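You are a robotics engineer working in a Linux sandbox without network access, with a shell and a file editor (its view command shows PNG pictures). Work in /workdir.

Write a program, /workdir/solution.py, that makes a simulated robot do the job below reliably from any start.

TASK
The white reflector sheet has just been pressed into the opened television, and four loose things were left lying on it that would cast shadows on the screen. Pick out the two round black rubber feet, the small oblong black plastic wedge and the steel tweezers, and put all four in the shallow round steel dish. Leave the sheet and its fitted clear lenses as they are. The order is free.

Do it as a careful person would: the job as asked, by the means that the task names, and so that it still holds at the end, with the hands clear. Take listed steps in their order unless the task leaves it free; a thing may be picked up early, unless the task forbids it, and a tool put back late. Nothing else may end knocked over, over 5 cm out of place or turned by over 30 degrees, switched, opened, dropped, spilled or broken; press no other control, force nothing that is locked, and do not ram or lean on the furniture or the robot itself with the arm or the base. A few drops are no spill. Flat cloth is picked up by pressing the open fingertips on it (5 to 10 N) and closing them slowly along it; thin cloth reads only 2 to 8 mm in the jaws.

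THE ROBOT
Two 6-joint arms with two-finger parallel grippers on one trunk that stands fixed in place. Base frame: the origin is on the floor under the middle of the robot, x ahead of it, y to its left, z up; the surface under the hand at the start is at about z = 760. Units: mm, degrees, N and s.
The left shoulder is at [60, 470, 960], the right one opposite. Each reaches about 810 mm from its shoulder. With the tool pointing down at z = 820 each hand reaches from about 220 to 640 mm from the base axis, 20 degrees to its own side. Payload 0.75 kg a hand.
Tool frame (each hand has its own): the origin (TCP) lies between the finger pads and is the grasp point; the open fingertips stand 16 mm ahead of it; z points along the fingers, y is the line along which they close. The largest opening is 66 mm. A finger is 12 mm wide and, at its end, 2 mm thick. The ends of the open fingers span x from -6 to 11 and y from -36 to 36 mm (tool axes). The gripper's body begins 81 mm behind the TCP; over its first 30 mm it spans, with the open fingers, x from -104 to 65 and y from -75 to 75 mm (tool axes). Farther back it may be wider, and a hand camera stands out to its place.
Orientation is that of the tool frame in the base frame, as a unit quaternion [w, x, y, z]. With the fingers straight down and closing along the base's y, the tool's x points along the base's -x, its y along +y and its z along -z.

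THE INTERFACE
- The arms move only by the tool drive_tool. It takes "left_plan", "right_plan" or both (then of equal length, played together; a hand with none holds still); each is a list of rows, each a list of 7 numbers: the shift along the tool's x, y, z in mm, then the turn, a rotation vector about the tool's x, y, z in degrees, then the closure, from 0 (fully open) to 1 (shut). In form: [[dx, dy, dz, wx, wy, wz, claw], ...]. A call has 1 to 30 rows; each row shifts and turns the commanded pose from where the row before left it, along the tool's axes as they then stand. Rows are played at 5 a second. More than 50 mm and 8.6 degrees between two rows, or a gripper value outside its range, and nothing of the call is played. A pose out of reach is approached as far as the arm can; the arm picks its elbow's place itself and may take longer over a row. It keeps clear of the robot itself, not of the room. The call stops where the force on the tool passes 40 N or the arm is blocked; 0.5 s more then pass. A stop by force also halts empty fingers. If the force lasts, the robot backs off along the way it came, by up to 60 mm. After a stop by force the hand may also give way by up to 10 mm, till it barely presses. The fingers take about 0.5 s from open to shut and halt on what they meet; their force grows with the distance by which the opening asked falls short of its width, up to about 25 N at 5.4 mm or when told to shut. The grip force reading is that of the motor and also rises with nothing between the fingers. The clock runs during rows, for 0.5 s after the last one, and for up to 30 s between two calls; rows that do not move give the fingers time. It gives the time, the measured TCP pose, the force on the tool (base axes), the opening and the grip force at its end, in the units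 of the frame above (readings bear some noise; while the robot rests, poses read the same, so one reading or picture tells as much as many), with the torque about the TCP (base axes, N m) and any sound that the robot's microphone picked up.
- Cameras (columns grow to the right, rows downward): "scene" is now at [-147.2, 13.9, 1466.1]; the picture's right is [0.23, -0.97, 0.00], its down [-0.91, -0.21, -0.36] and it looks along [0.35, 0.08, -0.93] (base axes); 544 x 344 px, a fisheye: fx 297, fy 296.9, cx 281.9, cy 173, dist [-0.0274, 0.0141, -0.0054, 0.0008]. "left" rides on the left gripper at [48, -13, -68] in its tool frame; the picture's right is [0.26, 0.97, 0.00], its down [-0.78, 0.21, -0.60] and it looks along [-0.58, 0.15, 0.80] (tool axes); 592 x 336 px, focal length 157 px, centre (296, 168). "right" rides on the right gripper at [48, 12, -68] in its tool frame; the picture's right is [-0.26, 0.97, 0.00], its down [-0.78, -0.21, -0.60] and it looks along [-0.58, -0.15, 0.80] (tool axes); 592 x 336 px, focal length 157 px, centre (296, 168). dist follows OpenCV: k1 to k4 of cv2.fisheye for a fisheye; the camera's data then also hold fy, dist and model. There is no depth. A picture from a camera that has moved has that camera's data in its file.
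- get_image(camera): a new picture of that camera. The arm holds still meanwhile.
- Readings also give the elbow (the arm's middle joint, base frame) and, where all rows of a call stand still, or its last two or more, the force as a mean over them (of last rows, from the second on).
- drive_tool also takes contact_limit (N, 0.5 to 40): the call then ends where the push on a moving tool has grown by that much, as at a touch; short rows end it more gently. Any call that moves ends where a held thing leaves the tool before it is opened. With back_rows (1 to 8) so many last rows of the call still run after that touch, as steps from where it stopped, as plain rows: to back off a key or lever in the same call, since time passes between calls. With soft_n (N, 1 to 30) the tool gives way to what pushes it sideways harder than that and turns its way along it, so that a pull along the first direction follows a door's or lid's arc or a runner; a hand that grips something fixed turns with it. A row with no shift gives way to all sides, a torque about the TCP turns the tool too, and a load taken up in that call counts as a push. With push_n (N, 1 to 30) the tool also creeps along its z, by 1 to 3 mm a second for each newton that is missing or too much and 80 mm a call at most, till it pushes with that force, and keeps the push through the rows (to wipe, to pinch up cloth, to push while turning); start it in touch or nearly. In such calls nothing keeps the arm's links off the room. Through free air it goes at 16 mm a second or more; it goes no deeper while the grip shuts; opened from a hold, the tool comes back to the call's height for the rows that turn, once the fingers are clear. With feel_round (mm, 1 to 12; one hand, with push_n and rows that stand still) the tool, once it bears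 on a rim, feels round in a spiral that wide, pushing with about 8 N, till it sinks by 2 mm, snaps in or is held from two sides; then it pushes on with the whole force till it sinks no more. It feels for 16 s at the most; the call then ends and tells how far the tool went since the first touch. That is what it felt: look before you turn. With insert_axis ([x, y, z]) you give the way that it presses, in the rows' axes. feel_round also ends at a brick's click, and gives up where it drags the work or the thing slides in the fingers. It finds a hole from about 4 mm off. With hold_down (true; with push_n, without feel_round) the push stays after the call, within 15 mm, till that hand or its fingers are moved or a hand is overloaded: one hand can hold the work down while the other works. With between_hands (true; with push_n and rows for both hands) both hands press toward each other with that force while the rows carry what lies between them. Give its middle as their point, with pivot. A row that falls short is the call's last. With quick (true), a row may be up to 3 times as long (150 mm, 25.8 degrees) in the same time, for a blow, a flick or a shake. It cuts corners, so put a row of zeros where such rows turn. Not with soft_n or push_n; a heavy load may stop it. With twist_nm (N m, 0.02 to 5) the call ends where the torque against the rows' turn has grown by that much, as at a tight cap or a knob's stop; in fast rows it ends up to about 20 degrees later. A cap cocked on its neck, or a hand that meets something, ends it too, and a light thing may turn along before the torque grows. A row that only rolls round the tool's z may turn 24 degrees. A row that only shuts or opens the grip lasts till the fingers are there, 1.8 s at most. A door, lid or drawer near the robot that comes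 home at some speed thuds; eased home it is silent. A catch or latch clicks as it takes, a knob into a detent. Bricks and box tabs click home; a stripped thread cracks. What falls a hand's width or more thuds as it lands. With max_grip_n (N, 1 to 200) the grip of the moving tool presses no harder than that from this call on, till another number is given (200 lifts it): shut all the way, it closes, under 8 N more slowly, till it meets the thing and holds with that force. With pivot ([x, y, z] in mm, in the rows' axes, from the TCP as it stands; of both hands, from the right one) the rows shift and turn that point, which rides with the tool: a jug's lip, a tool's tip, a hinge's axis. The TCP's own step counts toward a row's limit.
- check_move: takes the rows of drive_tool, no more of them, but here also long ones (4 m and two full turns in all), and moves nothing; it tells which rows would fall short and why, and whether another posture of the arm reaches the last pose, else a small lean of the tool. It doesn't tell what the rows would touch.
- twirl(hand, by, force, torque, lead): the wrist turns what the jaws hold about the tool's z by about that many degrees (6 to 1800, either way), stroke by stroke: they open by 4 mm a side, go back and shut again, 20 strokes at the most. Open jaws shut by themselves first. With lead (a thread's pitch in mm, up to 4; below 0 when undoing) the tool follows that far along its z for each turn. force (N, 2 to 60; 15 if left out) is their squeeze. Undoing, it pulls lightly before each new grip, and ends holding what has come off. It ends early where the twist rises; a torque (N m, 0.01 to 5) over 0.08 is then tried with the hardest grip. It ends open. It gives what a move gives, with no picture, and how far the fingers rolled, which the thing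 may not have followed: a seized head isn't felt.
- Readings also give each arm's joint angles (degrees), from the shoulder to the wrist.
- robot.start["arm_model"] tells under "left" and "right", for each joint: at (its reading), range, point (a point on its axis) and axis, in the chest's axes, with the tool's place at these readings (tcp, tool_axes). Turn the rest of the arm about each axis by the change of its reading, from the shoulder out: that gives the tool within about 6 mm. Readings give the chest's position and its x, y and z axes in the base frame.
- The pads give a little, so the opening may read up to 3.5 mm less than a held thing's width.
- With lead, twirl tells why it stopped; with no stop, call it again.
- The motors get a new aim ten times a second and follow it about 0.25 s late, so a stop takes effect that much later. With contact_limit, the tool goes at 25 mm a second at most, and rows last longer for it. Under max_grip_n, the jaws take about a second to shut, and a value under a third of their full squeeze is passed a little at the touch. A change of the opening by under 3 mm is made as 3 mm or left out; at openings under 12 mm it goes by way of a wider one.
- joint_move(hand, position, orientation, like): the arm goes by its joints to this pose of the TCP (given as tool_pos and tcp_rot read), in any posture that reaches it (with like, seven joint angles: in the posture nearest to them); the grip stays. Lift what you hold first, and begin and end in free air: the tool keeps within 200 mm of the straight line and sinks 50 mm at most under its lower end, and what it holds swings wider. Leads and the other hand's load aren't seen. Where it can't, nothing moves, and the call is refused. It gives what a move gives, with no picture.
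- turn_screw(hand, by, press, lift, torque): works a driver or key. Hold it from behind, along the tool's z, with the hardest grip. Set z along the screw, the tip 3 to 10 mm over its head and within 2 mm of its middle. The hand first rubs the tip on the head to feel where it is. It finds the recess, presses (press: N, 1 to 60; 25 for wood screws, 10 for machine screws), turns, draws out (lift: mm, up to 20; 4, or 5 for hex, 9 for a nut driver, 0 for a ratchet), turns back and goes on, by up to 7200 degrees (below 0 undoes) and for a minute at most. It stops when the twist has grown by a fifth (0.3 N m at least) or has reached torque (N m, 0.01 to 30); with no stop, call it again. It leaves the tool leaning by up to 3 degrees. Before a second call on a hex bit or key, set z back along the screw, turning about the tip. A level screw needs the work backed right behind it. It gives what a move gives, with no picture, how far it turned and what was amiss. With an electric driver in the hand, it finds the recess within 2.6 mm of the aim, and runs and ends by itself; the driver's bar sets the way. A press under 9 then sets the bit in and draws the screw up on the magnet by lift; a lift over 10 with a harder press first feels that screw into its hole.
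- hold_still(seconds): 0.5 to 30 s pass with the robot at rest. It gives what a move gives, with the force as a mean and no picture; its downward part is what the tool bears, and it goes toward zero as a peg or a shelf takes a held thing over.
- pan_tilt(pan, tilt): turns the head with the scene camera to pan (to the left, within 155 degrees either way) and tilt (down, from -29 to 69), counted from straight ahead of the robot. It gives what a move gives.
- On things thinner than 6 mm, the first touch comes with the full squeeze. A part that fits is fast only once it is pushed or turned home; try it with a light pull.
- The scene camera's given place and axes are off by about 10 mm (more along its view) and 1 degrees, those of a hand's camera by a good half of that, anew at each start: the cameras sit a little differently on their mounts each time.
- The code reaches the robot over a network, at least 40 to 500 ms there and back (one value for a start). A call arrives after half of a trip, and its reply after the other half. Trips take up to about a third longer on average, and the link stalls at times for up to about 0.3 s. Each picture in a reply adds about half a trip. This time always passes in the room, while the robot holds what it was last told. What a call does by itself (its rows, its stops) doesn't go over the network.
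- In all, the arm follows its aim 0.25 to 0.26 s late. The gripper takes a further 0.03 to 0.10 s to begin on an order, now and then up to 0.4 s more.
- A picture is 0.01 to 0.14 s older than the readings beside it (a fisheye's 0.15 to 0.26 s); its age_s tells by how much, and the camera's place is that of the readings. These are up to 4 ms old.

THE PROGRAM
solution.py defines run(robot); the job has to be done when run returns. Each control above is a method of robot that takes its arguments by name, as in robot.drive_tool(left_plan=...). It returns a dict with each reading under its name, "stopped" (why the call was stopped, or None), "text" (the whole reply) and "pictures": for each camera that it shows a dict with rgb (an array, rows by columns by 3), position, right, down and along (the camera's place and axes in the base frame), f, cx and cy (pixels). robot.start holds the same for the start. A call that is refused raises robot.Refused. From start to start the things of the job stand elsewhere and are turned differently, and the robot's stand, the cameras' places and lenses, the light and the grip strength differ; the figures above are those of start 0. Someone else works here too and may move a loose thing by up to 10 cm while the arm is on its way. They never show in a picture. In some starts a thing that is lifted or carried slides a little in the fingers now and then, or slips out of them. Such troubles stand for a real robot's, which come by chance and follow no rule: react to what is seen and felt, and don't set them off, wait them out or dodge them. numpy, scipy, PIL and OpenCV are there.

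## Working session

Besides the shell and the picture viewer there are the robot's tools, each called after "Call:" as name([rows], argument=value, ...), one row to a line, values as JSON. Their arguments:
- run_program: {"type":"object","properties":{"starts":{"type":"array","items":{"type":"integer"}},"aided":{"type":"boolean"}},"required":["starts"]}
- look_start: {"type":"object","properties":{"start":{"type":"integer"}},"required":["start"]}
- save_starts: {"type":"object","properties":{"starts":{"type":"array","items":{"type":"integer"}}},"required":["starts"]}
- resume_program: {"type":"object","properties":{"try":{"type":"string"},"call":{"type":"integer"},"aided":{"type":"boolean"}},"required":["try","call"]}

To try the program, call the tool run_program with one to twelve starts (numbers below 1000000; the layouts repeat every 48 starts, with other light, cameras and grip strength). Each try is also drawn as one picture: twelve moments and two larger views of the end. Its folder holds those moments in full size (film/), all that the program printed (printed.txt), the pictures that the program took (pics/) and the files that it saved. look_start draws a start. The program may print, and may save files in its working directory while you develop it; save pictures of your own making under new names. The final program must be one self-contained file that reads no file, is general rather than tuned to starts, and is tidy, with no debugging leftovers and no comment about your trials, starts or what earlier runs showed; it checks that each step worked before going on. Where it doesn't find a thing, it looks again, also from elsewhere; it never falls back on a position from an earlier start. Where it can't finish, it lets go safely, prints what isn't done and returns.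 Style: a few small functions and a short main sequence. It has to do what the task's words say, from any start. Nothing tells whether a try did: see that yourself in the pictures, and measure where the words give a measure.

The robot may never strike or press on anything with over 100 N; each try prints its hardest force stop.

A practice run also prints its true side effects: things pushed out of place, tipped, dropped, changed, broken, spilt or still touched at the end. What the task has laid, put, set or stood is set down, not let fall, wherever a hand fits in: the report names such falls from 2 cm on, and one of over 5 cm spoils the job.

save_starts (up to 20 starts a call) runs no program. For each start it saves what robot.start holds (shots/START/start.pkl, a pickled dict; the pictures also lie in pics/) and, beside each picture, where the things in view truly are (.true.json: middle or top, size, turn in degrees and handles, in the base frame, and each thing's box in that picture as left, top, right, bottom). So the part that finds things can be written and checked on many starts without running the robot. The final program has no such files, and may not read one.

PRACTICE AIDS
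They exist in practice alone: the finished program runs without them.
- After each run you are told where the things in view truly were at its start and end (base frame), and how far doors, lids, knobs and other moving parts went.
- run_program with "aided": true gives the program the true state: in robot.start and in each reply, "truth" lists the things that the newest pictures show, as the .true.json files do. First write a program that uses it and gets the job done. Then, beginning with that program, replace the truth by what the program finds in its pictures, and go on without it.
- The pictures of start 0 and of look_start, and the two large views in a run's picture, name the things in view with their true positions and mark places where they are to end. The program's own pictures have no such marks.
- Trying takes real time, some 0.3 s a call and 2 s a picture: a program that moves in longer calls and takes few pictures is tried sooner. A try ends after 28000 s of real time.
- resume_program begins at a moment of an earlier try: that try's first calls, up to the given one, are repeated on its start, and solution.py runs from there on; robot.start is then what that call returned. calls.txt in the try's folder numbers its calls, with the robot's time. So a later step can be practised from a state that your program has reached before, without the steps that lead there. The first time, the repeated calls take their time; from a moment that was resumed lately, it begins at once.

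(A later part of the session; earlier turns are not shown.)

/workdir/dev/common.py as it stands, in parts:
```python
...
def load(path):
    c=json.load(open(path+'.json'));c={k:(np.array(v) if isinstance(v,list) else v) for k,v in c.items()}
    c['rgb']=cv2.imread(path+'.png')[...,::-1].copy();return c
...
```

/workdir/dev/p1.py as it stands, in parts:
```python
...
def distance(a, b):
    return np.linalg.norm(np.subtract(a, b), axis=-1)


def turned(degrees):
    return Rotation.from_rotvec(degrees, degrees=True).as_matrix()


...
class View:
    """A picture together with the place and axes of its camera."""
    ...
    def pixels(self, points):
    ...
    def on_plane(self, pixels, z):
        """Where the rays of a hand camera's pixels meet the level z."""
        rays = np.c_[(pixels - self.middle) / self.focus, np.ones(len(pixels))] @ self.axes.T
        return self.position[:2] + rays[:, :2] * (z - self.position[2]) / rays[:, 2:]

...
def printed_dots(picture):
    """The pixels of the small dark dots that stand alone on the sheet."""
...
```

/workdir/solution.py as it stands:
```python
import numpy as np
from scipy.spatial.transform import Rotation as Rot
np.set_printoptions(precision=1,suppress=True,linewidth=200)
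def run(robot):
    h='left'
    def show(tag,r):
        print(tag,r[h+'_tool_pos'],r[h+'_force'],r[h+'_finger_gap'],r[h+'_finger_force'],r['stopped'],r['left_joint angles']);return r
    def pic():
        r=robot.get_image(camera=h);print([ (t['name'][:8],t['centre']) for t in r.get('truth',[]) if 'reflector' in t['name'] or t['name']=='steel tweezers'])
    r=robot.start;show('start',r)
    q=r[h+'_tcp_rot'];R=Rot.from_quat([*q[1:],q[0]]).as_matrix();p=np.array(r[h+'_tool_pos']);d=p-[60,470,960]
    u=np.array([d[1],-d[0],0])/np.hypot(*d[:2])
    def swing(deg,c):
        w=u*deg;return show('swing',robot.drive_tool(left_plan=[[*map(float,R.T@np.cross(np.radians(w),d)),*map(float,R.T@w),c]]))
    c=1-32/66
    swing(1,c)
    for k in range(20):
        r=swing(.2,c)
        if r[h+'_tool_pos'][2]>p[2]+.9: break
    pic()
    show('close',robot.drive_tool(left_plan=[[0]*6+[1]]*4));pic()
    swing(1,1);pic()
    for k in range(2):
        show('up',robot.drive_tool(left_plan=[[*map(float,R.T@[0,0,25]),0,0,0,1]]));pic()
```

```bash
cd /workdir; cat dev/p2.py; cat dev/shim.py; cat dev/build.sh; cat dev/lg.py; cat dev/mp.py
```

```text
class Survey:
    """What the head camera shows: the things on the sheet, the free room there, and the dish."""

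    def __init__(self, picture, shift):
        self.view = View(picture, picture["position"] + [*shift, 0])
        image, self.grid = self.view.from_above((450, 110), 330, SHEET_Z + HALF_HEIGHT)
        contrast = contrast_to_sheet(image)
        self.to_edge = ndimage.distance_transform_edt(contrast < 1)
        self.to_mark = ndimage.distance_transform_edt(contrast < 0.09)
        self.things = [thing for thing in blobs(contrast, self.grid) if self.at(self.to_edge, thing.xy) > 20]
        score, dish, _ = find_dish(self.view, (450, -280), 260, [TABLE_Z], step=2)
        self.dish = dish if score > 0.4 else None

    def at(self, chart, xy):
        return ndimage.map_coordinates(chart, np.moveaxis([xy - self.grid[0, 0]], -1, 0), order=0)[0]


# ---------------------------------------------------------------- one arm

class Setback(Exception):
    """A step did not work; the robot looks anew and tries again."""


class Hand:
    """An arm whose soft joints and skewed readings are made good by feedback and by its camera."""

    def __init__(self, robot, name):
        self.robot, self.name, self.shoulder = robot, name, np.array(SHOULDERS[name])
        self.read(robot.start)
        self.aim, self.aim_axes, self.opening = self.tcp, self.read_axes, FULL_OPENING
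        self.tilt, self.mount_error, self.sheet_z = np.zeros(3), np.zeros(3), SHEET_Z
        self.calibrated, self.held, self.taken = False, None, None

    def read(self, reply):
        w, x, y, z = reply[f"{self.name}_tcp_rot"]
        self.read_axes = Rotation.from_quat([x, y, z, w]).as_matrix()
        self.tcp = np.array(reply[f"{self.name}_tool_pos"], float)
        self.gap = reply[f"{self.name}_finger_gap"]

    def bearing(self, point):
        return heading_of(np.subtract(point[:2], self.shoulder[:2]))

    def skew(self, point):
        """The turn from read to true axes; it swings round with the arm."""
        return turned(turned([0, 0, self.bearing(point)]) @ self.tilt)

    def locate(self, tool_point):
        return self.tcp + self.skew(self.tcp) @ self.read_axes @ tool_point

    def tips_z(self):
        return min(self.locate([x, 0, 16])[2] for x in (-6, 6))

    def lean_for(self, xy, heading):
        """The least lean at which the hand reaches xy on the sheet; both may be arrays."""
        needed = np.full(np.shape(xy)[:-1], 90.0)
        for lean in range(MOST_LEAN + 10, -1, -1):
            out = distance(xy - WRIST * np.sin(np.radians(lean)) * unit(heading), self.shoulder[:2])
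            up = SHEET_Z + WRIST * np.cos(np.radians(lean)) - self.shoulder[2]
            needed = np.where(np.hypot(out, up) <= REACH, lean, needed)
        return needed

    def drive(self, tcp, axes, pace=40, rests=1, **options):
        """Take the commanded pose straight to this one."""
        turn = Rotation.from_matrix(self.aim_axes.T @ axes).as_rotvec(degrees=True)
        count = int(max(distance(tcp, self.aim) / pace, np.linalg.norm(turn) / 8)) + 1
        claw = 1 - self.opening / FULL_OPENING
        rows = [[*(tcp - self.aim) @ self.aim_axes @ turned(turn * k / count) / count, *turn / count, claw]
                for k in range(count)] + [[0] * 6 + [claw]] * rests
        reply = self.robot.drive_tool(**{f"{self.name}_plan": np.array(rows).tolist()}, **options)
        self.read(reply)
        self.aim, self.aim_axes = (self.tcp, self.read_axes) if reply["stopped"] else (tcp, axes)
        return reply["stopped"]

    def go(self, grasp, z, pace=40):
        """Move the grip through free air to the level z over a grasp."""
        axes = tool_axes(grasp.heading, grasp.lean)
        tcp = np.array([*grasp.xy, z]) - axes @ GRIP
        stopped = self.drive(tcp, self.skew(tcp).T @ axes, pace)
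        if stopped:
            raise Setback(f"the {self.name} arm stopped: {stopped}")

    def lower(self, grasp, level):
        """Step down till the fingertips are at a level or bear on something, steering over the grasp."""
        wanted = self.skew(self.tcp).T @ tool_axes(grasp.heading, grasp.lean)
        while True:
            aside = np.clip(0.8 * (grasp.xy - self.locate(GRIP)[:2]), -12, 12)
            down = np.clip(0.6 * (self.tips_z() - level), 3, 25)
            turn = Rotation.from_matrix(wanted @ self.read_axes.T).as_rotvec(degrees=True)
            stopped = self.drive(self.aim + [*aside, -down], turned(np.clip(turn / 2, -4, 4)) @ self.aim_axes, rests=0)
            if stopped:
                raise Setback(f"the {self.name} arm stopped: {stopped}")
            if self.tips_z() < level + 1 or self.tcp[2] - self.aim[2] > TRAIL + 6:
                return

    def touch(self, lowest):
        """Creep straight down to a light touch and take the load off again. False if none came."""
        while self.tips_z() > lowest:
            before = self.tcp[2]
            self.drive(self.aim, self.aim_axes, rests=5, push_n=2, insert_axis=(-self.aim_axes[2]).tolist())
            self.aim = np.array([*self.aim[:2], self.tcp[2] - TRAIL - 3])
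            if before - self.tcp[2] < 1:
                self.drive(self.aim + [0, 0, 3], self.aim_axes, rests=0)
                return True
        return False

    def rise(self, z):
        """Lift straight up till the fingertips are at the level z; the arm trails its command."""
        for _ in range(4):
            if self.tips_z() < z - 5:
                self.drive(self.aim + [0, 0, z - self.tips_z()], self.aim_axes, pace=20)

    def fingers(self, opening):
        self.opening = opening
        self.drive(self.aim, self.aim_axes, rests=3)

    def park(self):
        self.rise(self.sheet_z + CARRY - 10)
        self.opening = FULL_OPENING
        *xy, z = PARKS[self.name]
        if distance(self.locate(GRIP), PARKS[self.name]) > 40:
            self.go(Grasp(xy, self.bearing(xy), 0), z)

    def look(self):
        return self.corrected(self.robot.get_image(camera=self.name)["pictures"][self.name], self.tcp, self.read_axes)

    def corrected(self, picture, tcp, read_axes):
        given, skew = View(picture), self.skew(tcp)
        return View(picture, tcp + skew @ (given.position + read_axes @ self.mount_error - tcp), skew @ given.axes)

    def calibrate(self, xy):
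        """Look at the sheet round xy from several places; learn the camera's seat and the hand's skew."""
        heading, shots = self.bearing(xy), []
        ahead, left = unit(heading), unit(heading + 90)
        for offset, height in ((-10 * ahead, 145), (-35 * ahead + 40 * left, 100), (-35 * ahead - 40 * left, 100),
                               (-75 * ahead, 100), (-20 * ahead, 70)):
            self.go(Grasp(xy + offset, heading, self.lean_for(xy + offset + 15 * ahead, heading)), SHEET_Z + height)
            shots.append((self.look().picture, self.tcp, self.read_axes))
        corners = fingertip_corners([shot[0] for shot in shots])
        given, tips = View(shots[-1][0]), self.tcp + FINGERTIPS @ self.read_axes.T
        seat = least_squares(lambda error: (given.pixels(tips - self.read_axes @ error) - corners).ravel(), np.zeros(3))
        if np.abs(seat.fun).max() > 3 or np.linalg.norm(seat.x) > 25:
            raise Setback(f"the {self.name} camera does not show the fingertips")
        self.mount_error, self.tilt = seat.x, np.zeros(3)
        tilt, sheet_z, agreeing = fit_tilt([self.corrected(*shot) for shot in shots], [shot[1] for shot in shots])
        if agreeing < 10:
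            raise Setback(f"the {self.name} camera shows too little of the sheet")
        self.tilt, self.sheet_z, self.calibrated = turned([0, 0, -heading]) @ tilt, sheet_z, True
        return things_on_sheet(self.corrected(*shots[0]), xy, 170, sheet_z)


# ---------------------------------------------------------------- planning

def grasp_for(hand, thing, others=(), least_lean=0):
    """The grasp that needs least lean and keeps the fingers off the other things."""
    bearing = hand.bearing(thing.xy)
    turns = [0, -20, 20, -40, 40, -60, 60] if thing.heading is None else [wrapped(thing.heading - bearing, 180)]
    options = []
    for turn in turns:
        xy = thing.xy - KINDS[thing.kind].held_behind * unit(bearing + turn)
        lean = float(hand.lean_for(xy, bearing + turn))
        fingers = xy + np.outer([-20, 20], unit(bearing + turn + 90))
        room = min([distance(fingers, other.xy).min() for other in others] + [25])
        options.append((lean + 0.1 * abs(turn) - 4 * room, Grasp(xy, bearing + turn, max(lean, least_lean))))
    return min(options, key=lambda option: option[0])[1]


def relay_spot(left, right, thing, survey):
    """Where and how the left hand should lay a thing on the free, flat sheet for the right one."""
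    kind, spots, best = KINDS[thing.kind], survey.grid[::6, ::6].reshape(-1, 2), (np.inf, None)
    for heading in range(-30, 41, 10):
        ends = spots + np.linspace(-0.5, 0.5, 11)[:, None, None] * (kind.length - kind.width) * unit(heading)
        free = ((survey.at(survey.to_edge, ends) > 83) & (survey.at(survey.to_mark, ends) > 20)).all(0)
        xy = spots[free & (survey.at(survey.to_mark, spots) > 30)] - kind.held_behind * unit(heading)
        taken = heading if thing.heading is not None else heading_of((xy - right.shoulder[:2]).T)
        put, pick = left.lean_for(xy, heading), right.lean_for(xy, taken)
        cost = np.maximum(put, pick) + 0.3 * (put + pick) + 0.02 * distance(xy, thing.xy) + 0.02 * abs(heading + 20)
        if len(xy) and cost.min() < best[0]:
            best = cost.min(), (Grasp(xy[cost.argmin()], heading, put[cost.argmin()]), pick[cost.argmin()])
    return best[1] or (None, np.inf)


def shift_between(listed, seen):
    """The shift that lays the most things of one list onto their like in the other."""
    def misfit(shift):
        return 0.05 * np.linalg.norm(shift) + sum(
            min([distance(a.xy + shift, b.xy) for b in seen if a.kind == b.kind] + [15]) for a in listed)

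    shifts = [b.xy - a.xy for a in listed for b in seen if a.kind == b.kind and distance(a.xy, b.xy) < 70]
    return min(shifts, key=misfit, default=np.zeros(2))


# ---------------------------------------------------------------- handling

def sight(hand, thing, within):
    """The thing as the hand's camera now shows it, and the others round it."""
    seen = things_on_sheet(hand.look(), thing.xy, 130, hand.sheet_z)
    like = [other for other in seen if other.kind == thing.kind and distance(other.xy, thing.xy) < within]
    if not like:
        raise Setback(f"the {thing.kind} is not where it was")
    found = min(like, key=lambda other: distance(other.xy, thing.xy))
    return found, [other for other in seen if other is not found]


def check_hold(hand):
    if not 0.5 * KINDS[hand.held].width < hand.gap < KINDS[hand.held].width + 3:
        raise Setback(f"the {hand.held} is not in the {hand.name} hand {hand.gap}")


def follow(hand, thing, grasp):
    """The thing and its grasp, corrected by a picture from close by."""
    thing, _ = sight(hand, thing, 15)
    heading = grasp.heading + (0 if thing.heading is None else wrapped(thing.heading - grasp.heading, 180))
    return thing, Grasp(thing.xy - KINDS[thing.kind].held_behind * unit(heading), heading, grasp.lean)


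def straddle(hand, thing, grasp):
    """Bring the fingertips onto the sheet on either side of the thing."""
    for _ in range(4):
        hand.lower(grasp, hand.sheet_z + 18)
        thing, grasp = follow(hand, thing, grasp)
        hand.lower(grasp, hand.sheet_z + 11)
        if not hand.touch(hand.sheet_z - 15):
            raise Setback(f"no sheet was felt beside the {thing.kind}")
        hand.sheet_z = hand.tips_z()
        thing, grasp = follow(hand, thing, grasp)
        ahead, aside = unit(grasp.heading + np.array([0, 90])) @ (grasp.xy - hand.locate(GRIP)[:2])
        if abs(ahead) < 0.2 * min(KINDS[thing.kind].length, 50) and abs(aside) < 6:
            return grasp
        hand.rise(hand.sheet_z + 35)
    raise Setback(f"the fingers did not come round the {thing.kind}")


def pick(hand, thing, least_lean=0):
    """Home in on a thing, take it and lift it."""
    hand.go(grasp_for(hand, thing, least_lean=least_lean), hand.sheet_z + CARRY + 20)
    thing, others = sight(hand, thing, 45)
    grasp = grasp_for(hand, thing, others, least_lean)
    if grasp.lean > MOST_LEAN:
        raise Setback(f"the {thing.kind} is out of the {hand.name} hand's reach")
    hand.go(grasp, hand.sheet_z + 60)
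    thing, grasp = follow(hand, thing, grasp)
    hand.opening = KINDS[thing.kind].width + 22
    hand.held, hand.taken = thing.kind, straddle(hand, thing, grasp)
    hand.fingers(0)
    check_hold(hand)
    hand.rise(hand.sheet_z + CARRY)
    check_hold(hand)


def bring_down(hand, grasp, level):
    """Carry the held thing over a place and lower it till it rests at about that level."""
    hand.go(grasp, hand.sheet_z + CARRY, pace=30)
    check_hold(hand)
    hand.lower(grasp, level + 12)
    if not hand.touch(level - 15):
        raise Setback(f"nothing was felt under the {hand.held}")
    check_hold(hand)


def let_go(hand):
    hand.fingers(hand.gap + 10)
    hand.held = None
    hand.rise(hand.sheet_z + CARRY)
    hand.look()


def put_back(hand):
    """Empty the hand safely: what it still holds goes back to where it was taken."""
    if hand.held and hand.gap > 2:
        if distance(hand.locate(GRIP), [*hand.taken.xy, hand.sheet_z]) > 20:
            hand.rise(hand.sheet_z + CARRY)
            hand.go(hand.taken, hand.sheet_z + CARRY, pace=30)
            hand.lower(hand.taken, hand.sheet_z + 12)
            hand.touch(hand.sheet_z - 15)
        let_go(hand)
    hand.held = None


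def sight_dish(hand, near, within):
    """The dish's middle and the level of its floor as the hand's camera now shows them, or None."""
    table_z = hand.sheet_z - SHEET_Z + TABLE_Z
    score, middle, z = find_dish(hand.look(), near, within + 55, table_z + np.arange(-12, 10, 3))
    print("dish", round(score, 2), middle, z - table_z)
    return (middle, z + DISH_FLOOR[1]) if score > 0.4 and distance(middle, near) < within else None


def hover_over_dish(hand, near):
    """Carry the held thing to the dish, looking for it from several places if need be."""
    for offset in (0, 70, -70, 0):
        heading = hand.bearing(near)
        xy = near + offset * unit(heading)
        hand.go(Grasp(xy, heading, min(hand.lean_for(xy, heading), MOST_LEAN)), hand.sheet_z + CARRY + 15, pace=30)
        check_hold(hand)
        dish = sight_dish(hand, near, 140)
        if dish:
            return dish
    raise Setback("the dish is not where it was")


def put_in_dish(hand, near, count):
    kind = hand.held
    ahead, left = KINDS[kind].places[min(count, len(KINDS[kind].places) - 1)]
    slope = 16 if kind == "tweezers" else 0
    for _ in range(3):
        near, floor = hover_over_dish(hand, near)
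        heading = hand.bearing(near)
        xy = near + ahead * unit(heading) + left * unit(heading + 90)
        grasp = Grasp(xy, heading, max(hand.taken.lean + slope, hand.lean_for(xy, heading)))
        bring_down(hand, grasp, floor + 45 * np.sin(np.radians(slope)))
        if sight_dish(hand, near, 9):
            return let_go(hand)
        hand.rise(hand.sheet_z + CARRY)
    raise Setback(f"the {kind} did not come down in the dish")


# ---------------------------------------------------------------- the job

class Job:
    def __init__(self, robot):
        self.robot, self.left, self.right = robot, Hand(robot, "left"), Hand(robot, "right")
        self.shift, self.placed = np.zeros(2), []
        robot.pan_tilt(pan=-5, tilt=55)

    def survey(self):
        self.left.park()
        self.right.park()
        return Survey(self.robot.get_image(camera="scene")["pictures"]["scene"], self.shift)

    def step(self, survey):
        left, right = self.left, self.right
        thing = min(survey.things, key=lambda t: (t.kind == "tweezers", distance(t.xy, right.shoulder[:2])))
        if not right.calibrated:
            self.shift = shift_between(survey.things, right.calibrate(thing.xy))
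            return
        lean = grasp_for(right, thing).lean
        spot, lean_there = relay_spot(left, right, thing, survey) if lean > EASY_LEAN else (None, lean)
        if lean_there < lean - 5:
            if not left.calibrated:
                left.calibrate(thing.xy)
            pick(left, thing, spot.lean)
            bring_down(left, spot._replace(lean=left.taken.lean), left.sheet_z)
            let_go(left)
        else:
            pick(right, thing)
            put_in_dish(right, survey.dish, self.placed.count(thing.kind))
            self.placed.append(thing.kind)


def run(robot):
    job = Job(robot)
    for _ in range(14):
        survey = job.survey()
        if not survey.things:
            break
        try:
            job.step(survey)
        except Setback as setback:
            print(setback)
            put_back(job.left)
            put_back(job.right)
    print(job.placed)


# ---- development logging
import pickle, sys
_run = run
LOG = []
class Spy:
    def __init__(s, robot):
        s.r = robot; s.start = robot.start; s.Refused = robot.Refused
    def __getattr__(s, name):
        def call(**kw):
            r = getattr(s.r, name)(**kw)
            f, stack, hand = sys._getframe(1), [], None
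            while f and f.f_code.co_name != 'run':
                stack.append(f.f_code.co_name)
                if hand is None and isinstance(f.f_locals.get('self'), Hand): hand = f.f_locals['self']
                f = f.f_back
            state = hand and {k: v for k, v in vars(hand).items() if k not in ('robot', 'taken')}
            LOG.append((name, stack[::-1], kw, r, state))
            return r
        return call
def run(robot):
    try: _run(Spy(robot))
    finally: pickle.dump((robot.start, LOG), open('log.pkl', 'wb'))
cd /workdir; cat dev/p1.py dev/p2.py > dev/full.py
if [ "$1" = final ]; then cp dev/full.py solution.py; else cat dev/full.py dev/shim.py > solution.py; fi
python3 -c "import ast;ast.parse(open('/workdir/solution.py').read())"
import sys,pickle,numpy as np
sys.path.insert(0,'dev')
from scipy.spatial.transform import Rotation as Rot
np.set_printoptions(precision=1,suppress=True,linewidth=250)
SH={'black plastic wedge':'W','rubber foot':'F','steel tweezers':'T','steel screw dish':'D'}
def show(run,a=0,b=9999):
    st,L=pickle.load(open(f'runs/{run}/log.pkl','rb'))
    for i,(name,stack,kw,r,s) in enumerate(L):
        if not a<=i<=b: continue
        tag='/'.join(x for x in stack if x not in('step','drive'))
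        if name=='drive_tool':
            h=s['name'];p=np.array(r[h+'_tool_pos']);rows=np.array(kw[h+'_plan'])
            nxt=next((x[4] for x in L[i+1:] if x[4] and x[4]['name']==h),s)
            q=r[h+'_tcp_rot'];R=Rot.from_quat([*q[1:],q[0]]).as_matrix()
            print(i,'%.0f'%r['time'],h[0],tag,p,'lag',p-nxt['aim'],'r',Rot.from_matrix(R@nxt['aim_axes'].T).as_rotvec(degrees=True),'F',np.array(r[h+'_force']),'g',r[h+'_finger_gap'],(r['stopped'] or '')[:50], r.get('sound') or '')
        elif name=='get_image':
            print(i,'PIC',kw['camera'],tag,s and '%.1f'%s['sheet_z'],' '.join(SH[t['name']]+str([round(x) for x in t['centre']]).replace(' ','') for t in r.get('truth',[]) if t['name'] in SH))
        else: print(i,name,kw)
if __name__=='__main__': show(sys.argv[1],*map(int,sys.argv[2:]))
import sys,pickle,numpy as np,cv2
# mp.py run cols scale idx...
st,L=pickle.load(open(f'runs/{sys.argv[1]}/log.pkl','rb'));cols,scale=int(sys.argv[2]),float(sys.argv[3]);ims=[]
for i in map(int,sys.argv[4:]):
    im=list(L[i][3]['pictures'].values())[0]['rgb'][...,::-1];o=np.zeros((344,592,3),np.uint8);o[:im.shape[0],:im.shape[1]]=im
    o=cv2.resize(o,None,fx=scale,fy=scale,interpolation=cv2.INTER_CUBIC);cv2.putText(o,f'{i} '+'/'.join(L[i][1][1:3]),(3,14),0,.5,(0,160,0),2);ims.append(o)
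while len(ims)%cols: ims.append(0*ims[0])
cv2.imwrite('dev/m.png',np.vstack([np.hstack(ims[i:i+cols]) for i in range(0,len(ims),cols)]))
```

```bash
cd /workdir; tail -60 solution.py; ls runs/010_start14 runs/010_start14/pics | head -50; cat runs/010_start14/printed.txt; cat shots/14/pics/*scene.true.json | head -c 3000
```

```text
import numpy as np
from scipy.spatial.transform import Rotation as Rot
np.set_printoptions(precision=1,suppress=True,linewidth=200)
def run(robot):
    h='left'
    def show(tag,r):
        print(tag,r[h+'_tool_pos'],r[h+'_force'],r[h+'_finger_gap'],r[h+'_finger_force'],r['stopped'],r['left_joint angles']);return r
    def pic():
        r=robot.get_image(camera=h);print([ (t['name'][:8],t['centre']) for t in r.get('truth',[]) if 'reflector' in t['name'] or t['name']=='steel tweezers'])
    r=robot.start;show('start',r)
    q=r[h+'_tcp_rot'];R=Rot.from_quat([*q[1:],q[0]]).as_matrix();p=np.array(r[h+'_tool_pos']);d=p-[60,470,960]
    u=np.array([d[1],-d[0],0])/np.hypot(*d[:2])
    def swing(deg,c):
        w=u*deg;return show('swing',robot.drive_tool(left_plan=[[*map(float,R.T@np.cross(np.radians(w),d)),*map(float,R.T@w),c]]))
    c=1-32/66
    swing(1,c)
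    for k in range(20):
        r=swing(.2,c)
        if r[h+'_tool_pos'][2]>p[2]+.9: break
    pic()
    show('close',robot.drive_tool(left_plan=[[0]*6+[1]]*4));pic()
    swing(1,1);pic()
    for k in range(2):
        show('up',robot.drive_tool(left_plan=[[*map(float,R.T@[0,0,25]),0,0,0,1]]));pic()
runs/010_start14:
calls.txt
film
film.png
pics
printed.txt
solution.py

runs/010_start14/pics:
441_left.json
441_left.png
443_left.json
443_left.png
445_left.json
445_left.png
447_left.json
447_left.png
449_left.json
449_left.png
start [461.4, 111.1, 790.6] [-0.3, -0.6, 4.2] 31.8 0.3 None [45.3, 44.9, 0.0, 73.9, -11.6, 55.8, 81.6]
swing [461.1, 111.6, 790.9] [-0.4, -1.8, 0.1] 31.4 0.1 None [45.3, 44.8, 0.0, 73.8, -11.6, 56.1, 81.6]
swing [461.1, 111.5, 791.1] [-1.0, 0.3, -2.0] 31.5 0.1 None [45.4, 44.8, 0.0, 73.8, -11.7, 56.1, 81.7]
swing [460.8, 112.0, 791.3] [-6.1, 5.5, -2.8] 31.6 0.2 None [45.4, 44.8, 0.0, 73.8, -11.7, 56.3, 81.7]
swing [461.2, 111.6, 791.5] [-2.0, 1.4, -4.0] 31.6 0.1 None [45.4, 44.8, 0.0, 73.8, -11.7, 56.2, 81.8]
swing [460.9, 111.5, 792.2] [-5.3, 5.2, -3.9] 31.6 0.0 None [45.4, 44.8, 0.0, 73.7, -11.7, 56.5, 81.8]
[('steel tw', [483.0, 118.0, 774.0]), ('white re', [501.0, 300.0, 782.0])]
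close [461.3, 111.3, 792.6] [1.3, 0.4, -0.1] 8.5 33.3 None [45.4, 44.8, 0.0, 73.6, -11.7, 56.5, 81.8]
[('steel tw', [482.0, 119.0, 774.0]), ('white re', [501.0, 300.0, 782.0])]
swing [461.6, 111.2, 793.5] [5.9, -6.3, -4.5] 8.5 32.7 None [45.4, 44.7, 0.0, 73.6, -11.7, 56.6, 81.8]
[('steel tw', [483.0, 119.0, 775.0]), ('white re', [501.0, 300.0, 783.0])]
up [462.2, 111.5, 816.3] [-0.1, -0.4, -8.9] 8.5 33.3 None [45.3, 42.6, 0.0, 72.7, -11.4, 59.6, 81.1]
[('steel tw', [483.0, 120.0, 798.0]), ('white re', [502.0, 299.0, 791.0])]
up [461.9, 112.2, 841.2] [1.1, -0.8, -8.6] 8.5 32.8 None [45.3, 40.4, 0.0, 71.7, -11.1, 62.7, 80.5]
[('steel tw', [483.0, 120.0, 824.0]), ('white re', [505.0, 299.0, 808.0])]
{"time_s": 0.0, "things": [{"name": "black plastic wedge", "centre": [491.0, 50.0, 777.0], "size": [34.0, 10.0, 8.0], "yaw": -84.0, "tilt": 1, "foot_top_z": [772.0, 781.0], "box": [150, 241, 162, 250]}, {"name": "steel screw dish", "centre": [479.0, -139.0, 774.0], "size": [104.0, 101.0, 23.0], "yaw": -96.0, "tilt": 0, "foot_top_z": [762.0, 786.0], "box": [196, 211, 230, 240]}, {"name": "rubber foot", "centre": [500.0, 140.0, 775.0], "size": [20.0, 20.0, 7.0], "yaw": -89.0, "tilt": 1, "foot_top_z": [771.0, 779.0]}, {"name": "steel tweezers", "centre": [489.0, 192.0, 773.0], "size": [125.0, 10.0, 2.0], "yaw": -4.0, "tilt": 0, "foot_top_z": [772.0, 774.0]}, {"name": "sprung leg of the steel tweezers", "centre": [488.0, 192.0, 776.0], "moves": "turns", "axis": [-0.07, -1.0, 0.0], "pivot": [440.0, 195.0, 773.0], "now": 3.4, "shut_open": [0.0, 4.0], "box": [113, 245, 120, 275]}, {"name": "white reflector sheet", "centre": [501.0, 299.0, 782.0], "corners": [[700.0, -50.0, 809.0], [700.0, 650.0, 809.0], [303.0, 650.0, 809.0], [303.0, -50.0, 809.0]], "top_z": 813.0, "own_corners": [[301.0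, 648.0, 809.0], [301.0, -48.0, 809.0], [702.0, -48.0, 808.0], [702.0, 648.0, 808.0]], "lies_open": 1.0, "box": [-25, 183, 220, 411]}, {"name": "opened television", "centre": [500.0, 298.0, 788.0], "size": [728.0, 421.0, 51.0], "yaw": -90.0, "tilt": 0, "foot_top_z": [762.0, 814.0], "box": [-30, 182, 227, 420]}]}
```

```bash
cd /workdir; cat > dev/pinch_base.py <<'EOF'
import numpy as np, pickle
from scipy.spatial.transform import Rotation as Rot
np.set_printoptions(precision=1,suppress=True,linewidth=200)
h='left'
class T:
    def __init__(s,robot):
        s.robot=robot; r=robot.start; s.r=r; s.show('start',r); s.pics=[]
        q=r[h+'_tcp_rot'];s.R=Rot.from_quat([*q[1:],q[0]]).as_matrix();s.p=np.array(r[h+'_tool_pos']);s.d=s.p-[60,470,960]
        s.u=np.array([s.d[1],-s.d[0],0])/np.hypot(*s.d[:2]); s.c=1-32/66
    def show(s,tag,r):
        s.r=r;print(tag,r[h+'_tool_pos'],r[h+'_force'],r[h+'_finger_gap'],r[h+'_finger_force'],r['stopped'],r['left_joint angles'][1:6]);return r
    def z(s): return s.r[h+'_tool_pos'][2]-s.p[2]
    def pic(s):
        r=s.robot.get_image(camera=h);s.pics.append((r['pictures'][h],r[h+'_tool_pos']));pickle.dump(s.pics,open('pics.pkl','wb'))
        print('   ',len(s.pics)-1,[ (t['name'][:8],t['centre']) for t in r.get('truth',[]) if 'reflector' in t['name'] or t['name']=='steel tweezers'])
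    def swing(s,deg):
        w=s.u*deg;return s.show('swing',s.robot.drive_tool(left_plan=[[*map(float,s.R.T@np.cross(np.radians(w),s.d)),*map(float,s.R.T@w),s.c]]))
    def up(s,dz,**k): return s.show('up',s.robot.drive_tool(left_plan=[[*map(float,s.R.T@[0,0,dz]),0,0,0,s.c]],**k))
    def claw(s,c,**k):
        s.c=c;return s.show('claw',s.robot.drive_tool(left_plan=[[0]*6+[c]]*4,**k))
EOF
cat dev/pinch_base.py > solution.py; cat >> solution.py <<'EOF'
def run(robot):
    t=T(robot);t.pic()
    t.swing(1);t.pic()
    for k in range(20):
        t.swing(.25);t.pic()
        if t.z()>3: break
    t.claw(1);t.pic()
    for k in range(2):
        t.up(20);t.pic()
EOF
```

```text
(no output)
```

Call:
resume_program(try="runs/007_start14", call=387, aided=true)

```text
start 14: the program crashed; ended at 465 s after 1 calls; force stops 0; side effects: reflector sheet is still touched; picture: runs/011_start14/film.png
truly, at the start (base frame, mm): black plastic wedge middle [491.0, 50.0, 777.0], turned -84.0 degrees; steel screw dish middle [479.0, -139.0, 774.0], turned -96.0 degrees; rubber foot middle [500.0, 140.0, 775.0], turned -89.0 degrees; steel tweezers middle [489.0, 192.0, 773.0], turned -4.0 degrees; sprung leg of the steel tweezers middle [488.0, 192.0, 776.0], turned to 3.4 degrees (shut 0.0, open 4.0); white reflector sheet middle [501.0, 299.0, 782.0], its own corners [[301.0, 648.0, 809.0], [301.0, -48.0, 809.0], [702.0, -48.0, 808.0], [702.0, 648.0, 808.0]], 100% lying open; opened television middle [500.0, 298.0, 788.0], turned -90.0 degrees
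truly, at the end (base frame, mm): black plastic wedge middle [463.0, -165.0, 771.0], turned 42.0 degrees; steel screw dish middle [457.0, -155.0, 774.0], turned -100.0 degrees; steel tweezers middle [483.0, 117.0, 773.0], turned 33.0 degrees; sprung leg of the steel tweezers middle [483.0, 117.0, 777.0], turned to 3.4 degrees (shut 0.0, open 4.0); white reflector sheet middle [501.0, 299.0, 782.0], its own corners [[301.0, 648.0, 809.0], [302.0, -48.0, 808.0], [702.0, -47.0, 808.0], [702.0, 648.0, 809.0]], 100% lying open; opened television middle [501.0, 299.0, 788.0], turned -90.0 degrees; heart pattern blanket middle [685.0, 193.0, 761.0], its own corners [[310.0, 683.0, 761.0], [310.0, -265.0, 761.0], [1060.0, -265.0, 761.0], [1060.0, 532.0, 761.0]], 100% lying open; red probe of the LED tester middle [650.0, -172.0, 766.0], turned -98.0 degrees; black probe of the LED tester middle [680.0, -172.0, 766.0], turned -98.0 degrees; black stand foot of the television middle [764.0, 429.0, 768.0], turned -164.0 degrees
truly, parts that move: sprung leg of the steel tweezers turns from 0 (shut) to 4 (open) degrees: 3.4 at the start, 3.4 to 3.4 on the way, 3.4 at the end
start [461.4, 111.1, 790.6] [-0.3, -0.6, 4.2] 31.8 0.3 None [44.9, 0.0, 73.9, -11.6, 55.8]
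Traceback (most recent call last):
  File "solution.py", line 22, in run
    t=T(robot);t.pic()
               ~~~~~^^
  File "solution.py", line 14, in pic
    r=s.robot.get_image(camera=h);s.pics.append((r['pictures'][h],r[h+'_tool_pos']));pickle.dump(s.pics,open('pics.pkl','wb'))
                                                                  ~^^^^^^^^^^^^^^^
KeyError: 'left_tool_pos'
```

```bash
cd /workdir; sed -i "s/s.pics.append((r\['pictures'\]\[h\],r\[h+'_tool_pos'\]))/s.pics.append((r['pictures'][h],s.r[h+'_tool_pos']))/" dev/pinch_base.py solution.py; grep -n "pics.append" solution.py | cut -c1-120
```

```text
14:        r=s.robot.get_image(camera=h);s.pics.append((r['pictures'][h],s.r[h+'_tool_pos']));pickle.dump(s.pics,open('p
```

Call:
resume_program(try="runs/007_start14", call=387, aided=true)

```text
start 14: the program ran to its end; ended at 478 s after 25 calls; force stops 0; side effects: none; picture: runs/012_start14/film.png
truly, at the start (base frame, mm): black plastic wedge middle [491.0, 50.0, 777.0], turned -84.0 degrees; steel screw dish middle [479.0, -139.0, 774.0], turned -96.0 degrees; rubber foot middle [500.0, 140.0, 775.0], turned -89.0 degrees; steel tweezers middle [489.0, 192.0, 773.0], turned -4.0 degrees; sprung leg of the steel tweezers middle [488.0, 192.0, 776.0], turned to 3.4 degrees (shut 0.0, open 4.0); white reflector sheet middle [501.0, 299.0, 782.0], its own corners [[301.0, 648.0, 809.0], [301.0, -48.0, 809.0], [702.0, -48.0, 808.0], [702.0, 648.0, 808.0]], 100% lying open; opened television middle [500.0, 298.0, 788.0], turned -90.0 degrees
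truly, at the end (base frame, mm): black plastic wedge middle [463.0, -165.0, 771.0], turned 42.0 degrees; steel screw dish middle [457.0, -155.0, 774.0], turned -100.0 degrees; steel tweezers middle [483.0, 117.0, 774.0], turned 33.0 degrees; sprung leg of the steel tweezers middle [483.0, 117.0, 777.0], turned to 3.4 degrees (shut 0.0, open 4.0); white reflector sheet middle [501.0, 300.0, 783.0], its own corners [[301.0, 648.0, 809.0], [302.0, -48.0, 809.0], [702.0, -47.0, 808.0], [702.0, 649.0, 808.0]], 100% lying open; opened television middle [501.0, 299.0, 788.0], turned -90.0 degrees; heart pattern blanket middle [685.0, 193.0, 761.0], its own corners [[310.0, 683.0, 761.0], [310.0, -265.0, 761.0], [1060.0, -265.0, 761.0], [1060.0, 532.0, 761.0]], 100% lying open; red probe of the LED tester middle [650.0, -172.0, 766.0], turned -98.0 degrees; black probe of the LED tester middle [680.0, -172.0, 766.0], turned -98.0 degrees; black stand foot of the television middle [764.0, 429.0, 768.0], turned -164.0 degrees
truly, parts that move: sprung leg of the steel tweezers turns from 0 (shut) to 4 (open) degrees: 3.4 at the start, 3.4 to 3.4 on the way, 3.4 at the end
start [461.4, 111.1, 790.6] [-0.3, -0.6, 4.2] 31.8 0.3 None [44.9, 0.0, 73.9, -11.6, 55.8]
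    0 [('steel tw', [483.0, 117.0, 773.0]), ('white re', [501.0, 299.0, 782.0])]
swing [461.1, 111.6, 790.9] [-0.4, -2.0, 0.1] 31.4 0.1 None [44.8, 0.0, 73.8, -11.6, 56.1]
    1 [('steel tw', [483.0, 117.0, 774.0]), ('white re', [501.0, 300.0, 782.0])]
swing [461.3, 111.5, 791.3] [0.1, 0.7, -2.2] 31.5 0.1 None [44.8, 0.0, 73.8, -11.7, 56.1]
    2 [('steel tw', [483.0, 117.0, 774.0]), ('white re', [501.0, 300.0, 782.0])]
swing [461.2, 111.7, 791.5] [9.1, -7.5, -2.2] 31.6 0.7 None [44.8, 0.0, 73.8, -11.7, 56.2]
    3 [('steel tw', [483.0, 117.0, 774.0]), ('white re', [501.0, 300.0, 782.0])]
swing [461.5, 111.5, 791.6] [3.7, -2.2, -3.8] 31.6 0.2 None [44.8, 0.0, 73.8, -11.7, 56.1]
    4 [('steel tw', [483.0, 117.0, 774.0]), ('white re', [501.0, 300.0, 783.0])]
swing [461.3, 111.8, 791.8] [-0.4, 1.5, -5.1] 31.6 0.0 None [44.8, 0.0, 73.8, -11.7, 56.2]
    5 [('steel tw', [483.0, 117.0, 774.0]), ('white re', [501.0, 300.0, 783.0])]
swing [460.9, 112.1, 792.2] [1.3, -0.1, -5.3] 31.6 0.0 None [44.7, 0.0, 73.7, -11.7, 56.5]
    6 [('steel tw', [483.0, 117.0, 774.0]), ('white re', [501.0, 300.0, 783.0])]
swing [461.5, 111.5, 792.7] [3.5, -3.8, -7.7] 31.6 0.0 None [44.7, 0.0, 73.7, -11.7, 56.3]
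    7 [('steel tw', [483.0, 117.0, 774.0]), ('white re', [501.0, 300.0, 783.0])]
swing [461.7, 111.4, 793.1] [4.7, -5.2, -7.2] 31.6 0.0 None [44.7, 0.0, 73.7, -11.7, 56.3]
    8 [('steel tw', [483.0, 117.0, 774.0]), ('white re', [501.0, 300.0, 783.0])]
swing [461.8, 111.5, 794.4] [-1.7, 0.7, -8.0] 31.6 0.0 None [44.6, 0.0, 73.5, -11.7, 56.6]
    9 [('steel tw', [483.0, 117.0, 774.0]), ('white re', [501.0, 300.0, 783.0])]
claw [463.5, 111.0, 796.8] [10.4, -10.1, -6.1] 0.0 25.4 None [44.4, 0.0, 73.5, -12.1, 56.5]
    10 [('steel tw', [483.0, 117.0, 774.0]), ('white re', [501.0, 300.0, 783.0])]
up [462.7, 112.3, 813.8] [0.0, 0.4, -8.4] 0.0 25.8 None [42.5, 0.0, 73.5, -11.9, 58.3]
    11 [('steel tw', [483.0, 117.0, 774.0]), ('white re', [501.0, 300.0, 783.0])]
up [461.7, 112.1, 833.6] [0.1, 0.2, -9.1] 0.0 25.7 None [40.7, 0.0, 72.7, -11.3, 60.9]
    12 [('steel tw', [483.0, 117.0, 774.0]), ('white re', [501.0, 300.0, 783.0])]
```

```bash
cd /workdir; cat > dev/t_rise.py <<'EOF'
import sys,pickle,numpy as np,cv2
sys.path.insert(0,'dev')
from p1 import *
np.set_printoptions(precision=2,suppress=True,linewidth=200)
P=pickle.load(open(f'runs/{sys.argv[1]}/pics.pkl','rb'))
p0=P[0][0];v0=View(p0)
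d0=printed_dots(p0);print(len(d0), p0['position'])
Z=float(sys.argv[2]) if len(sys.argv)>2 else 772
X=np.c_[v0.on_plane(d0,Z),np.full(len(d0),Z)]
keep=distance(X[:,:2],p0['position'][:2])<170;X=X[keep];print(len(X))
for p,tcp in P:
    v=View(p);d=printed_dots(p)
    def px(x): return View(p,v.position+x[:3],turned(x[3:])@v.axes).pixels(X)
    x=np.zeros(6)
    for w in (8,4,2):
        D=distance(px(x)[:,None],d);i=np.where(D.min(1)<w)[0];j=D.argmin(1)[i]
        r=least_squares(lambda x:np.r_[(px(x)[i]-d[j]).ravel(),x/10],x,loss='soft_l1',f_scale=.3);x=r.x
    tip=np.array(tcp)-v.position
    print(np.array(tcp)-P[0][1],'true tcp',v.position+x[:3]+turned(x[3:])@tip-P[0][1],x[3:],len(i),np.std(r.fun).round(2))
EOF
python3 dev/t_rise.py 012_start14; python3 - <<'EOF'
import pickle,cv2,numpy as np
P=pickle.load(open('/workdir/runs/012_start14/pics.pkl','rb'))
cv2.imwrite('/workdir/dev/m.png',np.vstack([cv2.resize(P[i][0]['rgb'][...,::-1],None,fx=1.6,fy=1.6) for i in (0,10)]))
EOF
```

```text
2 [414.   73.4 849.4]
2
[0. 0. 0.] true tcp [-0.    0.    0.01] [ 0. -0.  0.] 2 0.0
[-0.3  0.5  0.3] true tcp [ 0.23  0.24 -0.22] [-0.3  -0.16 -0.13] 2 0.02
[-0.1  0.4  0.7] true tcp [0.44 0.18 0.05] [-0.31 -0.13 -0.14] 2 0.03
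[-0.2  0.6  0.9] true tcp [0.13 0.46 0.13] [-0.28  0.02 -0.13] 2 0.03
[0.1 0.4 1. ] true tcp [0.5  0.22 0.15] [-0.34 -0.02 -0.12] 2 0.03
[-0.1  0.7  1.2] true tcp [0.16 0.17 0.68] [-0.38 -0.03 -0.14] 2 0.02
[-0.5  1.   1.6] true tcp [-0.11  0.81  0.87] [-0.32 -0.06 -0.08] 2 0.03
[0.1 0.4 2.1] true tcp [ 0.26 -0.07  1.39] [-0.4   0.04 -0.11] 2 0.02
[0.3 0.3 2.5] true tcp [ 0.47 -0.02  1.55] [-0.41  0.09 -0.1 ] 2 0.03
[0.4 0.4 3.8] true tcp [0.76 0.09 3.07] [-0.37 -0.06 -0.1 ] 2 0.02
[ 2.1 -0.1  6.2] true tcp [ 2.58 -0.39  5.43] [-0.32 -0.05 -0.21] 2 0.03
[ 1.3  1.2 23.2] true tcp [ 2.51  1.39 22.38] [ 0.1  -0.17 -0.66] 2 0.06
[ 0.3  1.  43. ] true tcp [ 2.1   1.83 42.18] [ 0.61 -0.37 -0.97] 2 0.09
```

View /workdir/dev/m.png

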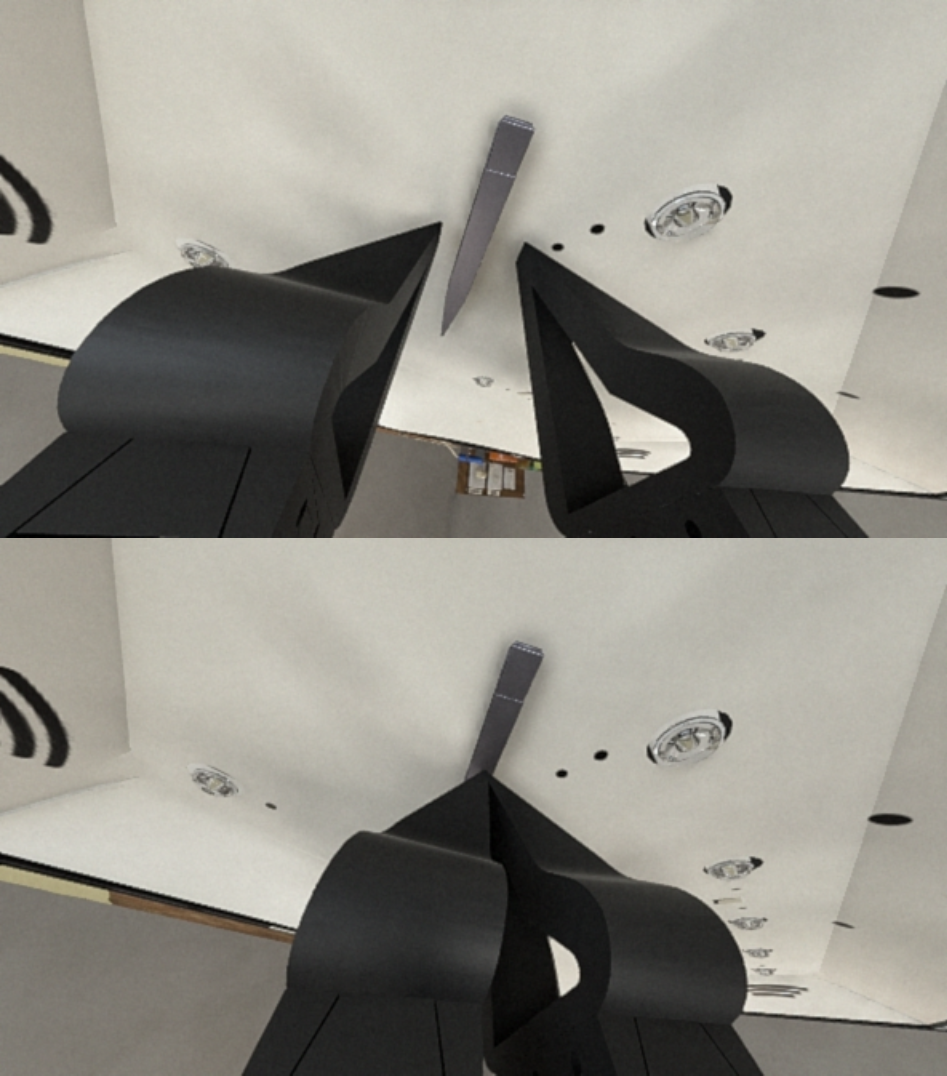

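```bash
cd /workdir; cat dev/pinch_base.py > solution.py; cat >> solution.py <<'EOF'
def run(robot):
    t=T(robot);t.pic()
    def check():
        t.swing(3.5);t.up(12);t.pic()
    def down():
        for k in range(8):
            z=t.z()
            t.show('touch',robot.drive_tool(left_plan=[[0]*6+[t.c]]*6,push_n=2,insert_axis=list(map(float,t.R.T@[0,0,-1]))))
            if z-t.z()<1 and t.z()<3: break
        t.up(3)
    # plain close, lift, open a little in the air
    t.claw(1);check()
    t.claw(1-16/66);t.pic()
    t.swing(-3.5);down();t.pic()
    t.claw(1);check()
EOF
```

```text
(no output)
```

Call:
resume_program(try="runs/007_start14", call=387, aided=true)

```text
start 14: the program ran to its end; ended at 481 s after 17 calls; force stops 0; side effects: tweezers is still touched; tweezers leg is still touched; picture: runs/013_start14/film.png
truly, at the start (base frame, mm): black plastic wedge middle [491.0, 50.0, 777.0], turned -84.0 degrees; steel screw dish middle [479.0, -139.0, 774.0], turned -96.0 degrees; rubber foot middle [500.0, 140.0, 775.0], turned -89.0 degrees; steel tweezers middle [489.0, 192.0, 773.0], turned -4.0 degrees; sprung leg of the steel tweezers middle [488.0, 192.0, 776.0], turned to 3.4 degrees (shut 0.0, open 4.0); white reflector sheet middle [501.0, 299.0, 782.0], its own corners [[301.0, 648.0, 809.0], [301.0, -48.0, 809.0], [702.0, -48.0, 808.0], [702.0, 648.0, 808.0]], 100% lying open; opened television middle [500.0, 298.0, 788.0], turned -90.0 degrees
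truly, at the end (base frame, mm): black plastic wedge middle [463.0, -165.0, 771.0], turned 42.0 degrees; steel screw dish middle [457.0, -155.0, 774.0], turned -100.0 degrees; steel tweezers middle [486.0, 118.0, 793.0], turned 32.0 degrees; sprung leg of the steel tweezers middle [486.0, 118.0, 796.0], turned to 2.9 degrees (shut 0.0, open 4.0); white reflector sheet middle [503.0, 299.0, 789.0], its own corners [[301.0, 646.0, 809.0], [302.0, -49.0, 811.0], [709.0, -46.0, 814.0], [699.0, 650.0, 808.0]], 100% lying open; opened television middle [501.0, 299.0, 788.0], turned -90.0 degrees; heart pattern blanket middle [685.0, 193.0, 761.0], its own corners [[310.0, 683.0, 761.0], [310.0, -265.0, 761.0], [1060.0, -265.0, 761.0], [1060.0, 532.0, 761.0]], 100% lying open; red probe of the LED tester middle [650.0, -172.0, 766.0], turned -98.0 degrees; black probe of the LED tester middle [680.0, -172.0, 766.0], turned -98.0 degrees; black stand foot of the television middle [764.0, 429.0, 768.0], turned -164.0 degrees
truly, parts that move: sprung leg of the steel tweezers turns from 0 (shut) to 4 (open) degrees: 3.4 at the start, 2.9 to 3.4 on the way, 2.9 at the end
start [461.4, 111.1, 790.6] [-0.3, -0.6, 4.2] 31.8 0.3 None [44.9, 0.0, 73.9, -11.6, 55.8]
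    0 [('steel tw', [483.0, 117.0, 773.0]), ('white re', [501.0, 299.0, 782.0])]
claw [460.6, 111.7, 790.5] [-0.2, 1.4, 4.7] 8.9 33.1 None [44.9, 0.0, 73.8, -11.7, 56.2]
swing [462.8, 110.8, 798.0] [1.3, -1.4, -7.9] 8.9 32.5 None [44.1, 0.0, 73.8, -11.8, 56.3]
up [463.5, 111.1, 809.0] [-0.4, -0.4, -9.0] 8.8 33.2 None [43.0, 0.0, 73.5, -11.8, 57.5]
    1 [('steel tw', [484.0, 119.0, 792.0]), ('white re', [503.0, 299.0, 789.0])]
claw [463.7, 110.7, 811.4] [0.5, 0.4, -8.5] 15.8 0.0 None [42.9, 0.0, 73.4, -11.8, 57.7]
    2 [('steel tw', [484.0, 118.0, 773.0]), ('white re', [502.0, 299.0, 782.0])]
swing [461.6, 111.4, 802.5] [-3.7, 4.1, 4.6] 15.8 0.1 None [43.8, 0.0, 73.4, -11.6, 57.6]
touch [461.4, 110.5, 792.5] [-2.4, 3.1, 5.1] 15.8 0.1 None [44.9, 0.0, 73.4, -11.6, 56.5]
touch [462.8, 109.5, 790.7] [-0.4, -2.6, 10.3] 16.3 1.1 None [45.1, 0.0, 73.4, -11.7, 55.9]
touch [462.7, 109.6, 790.6] [-2.2, 1.6, 7.4] 16.2 0.8 None [45.1, 0.0, 73.4, -11.7, 55.9]
up [462.5, 110.0, 790.7] [-1.9, 0.0, 5.0] 15.9 0.0 None [45.1, 0.0, 73.4, -11.7, 56.0]
    3 [('steel tw', [484.0, 118.0, 773.0]), ('white re', [502.0, 299.0, 782.0])]
claw [462.3, 110.4, 790.3] [0.7, -2.3, 4.5] 8.8 33.1 None [45.1, 0.0, 73.4, -11.7, 56.0]
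swing [464.5, 109.5, 797.5] [-0.8, 0.0, -9.0] 8.8 33.1 None [44.6, 0.0, 73.0, -11.5, 56.6]
up [464.6, 110.0, 810.1] [0.1, 0.9, -9.5] 8.8 33.2 None [43.3, 0.0, 72.8, -11.4, 58.0]
    4 [('steel tw', [486.0, 118.0, 793.0]), ('white re', [503.0, 299.0, 789.0])]
```

```bash
cd /workdir; python3 - <<'EOF'
import pickle,cv2,numpy as np
P=pickle.load(open('/workdir/runs/013_start14/pics.pkl','rb'))
cv2.imwrite('/workdir/dev/m.png',np.vstack([cv2.resize(P[i][0]['rgb'][...,::-1],None,fx=1.6,fy=1.6) for i in (1,2)]))
EOF
ls runs/013_start14/film
```

```text
00_464s.png
01_464s.png
02_464s.png
03_464s.png
04_464s.png
05_464s.png
06_481s.png
07_481s.png
08_481s.png
09_481s.png
10_481s.png
11_481s.png
```

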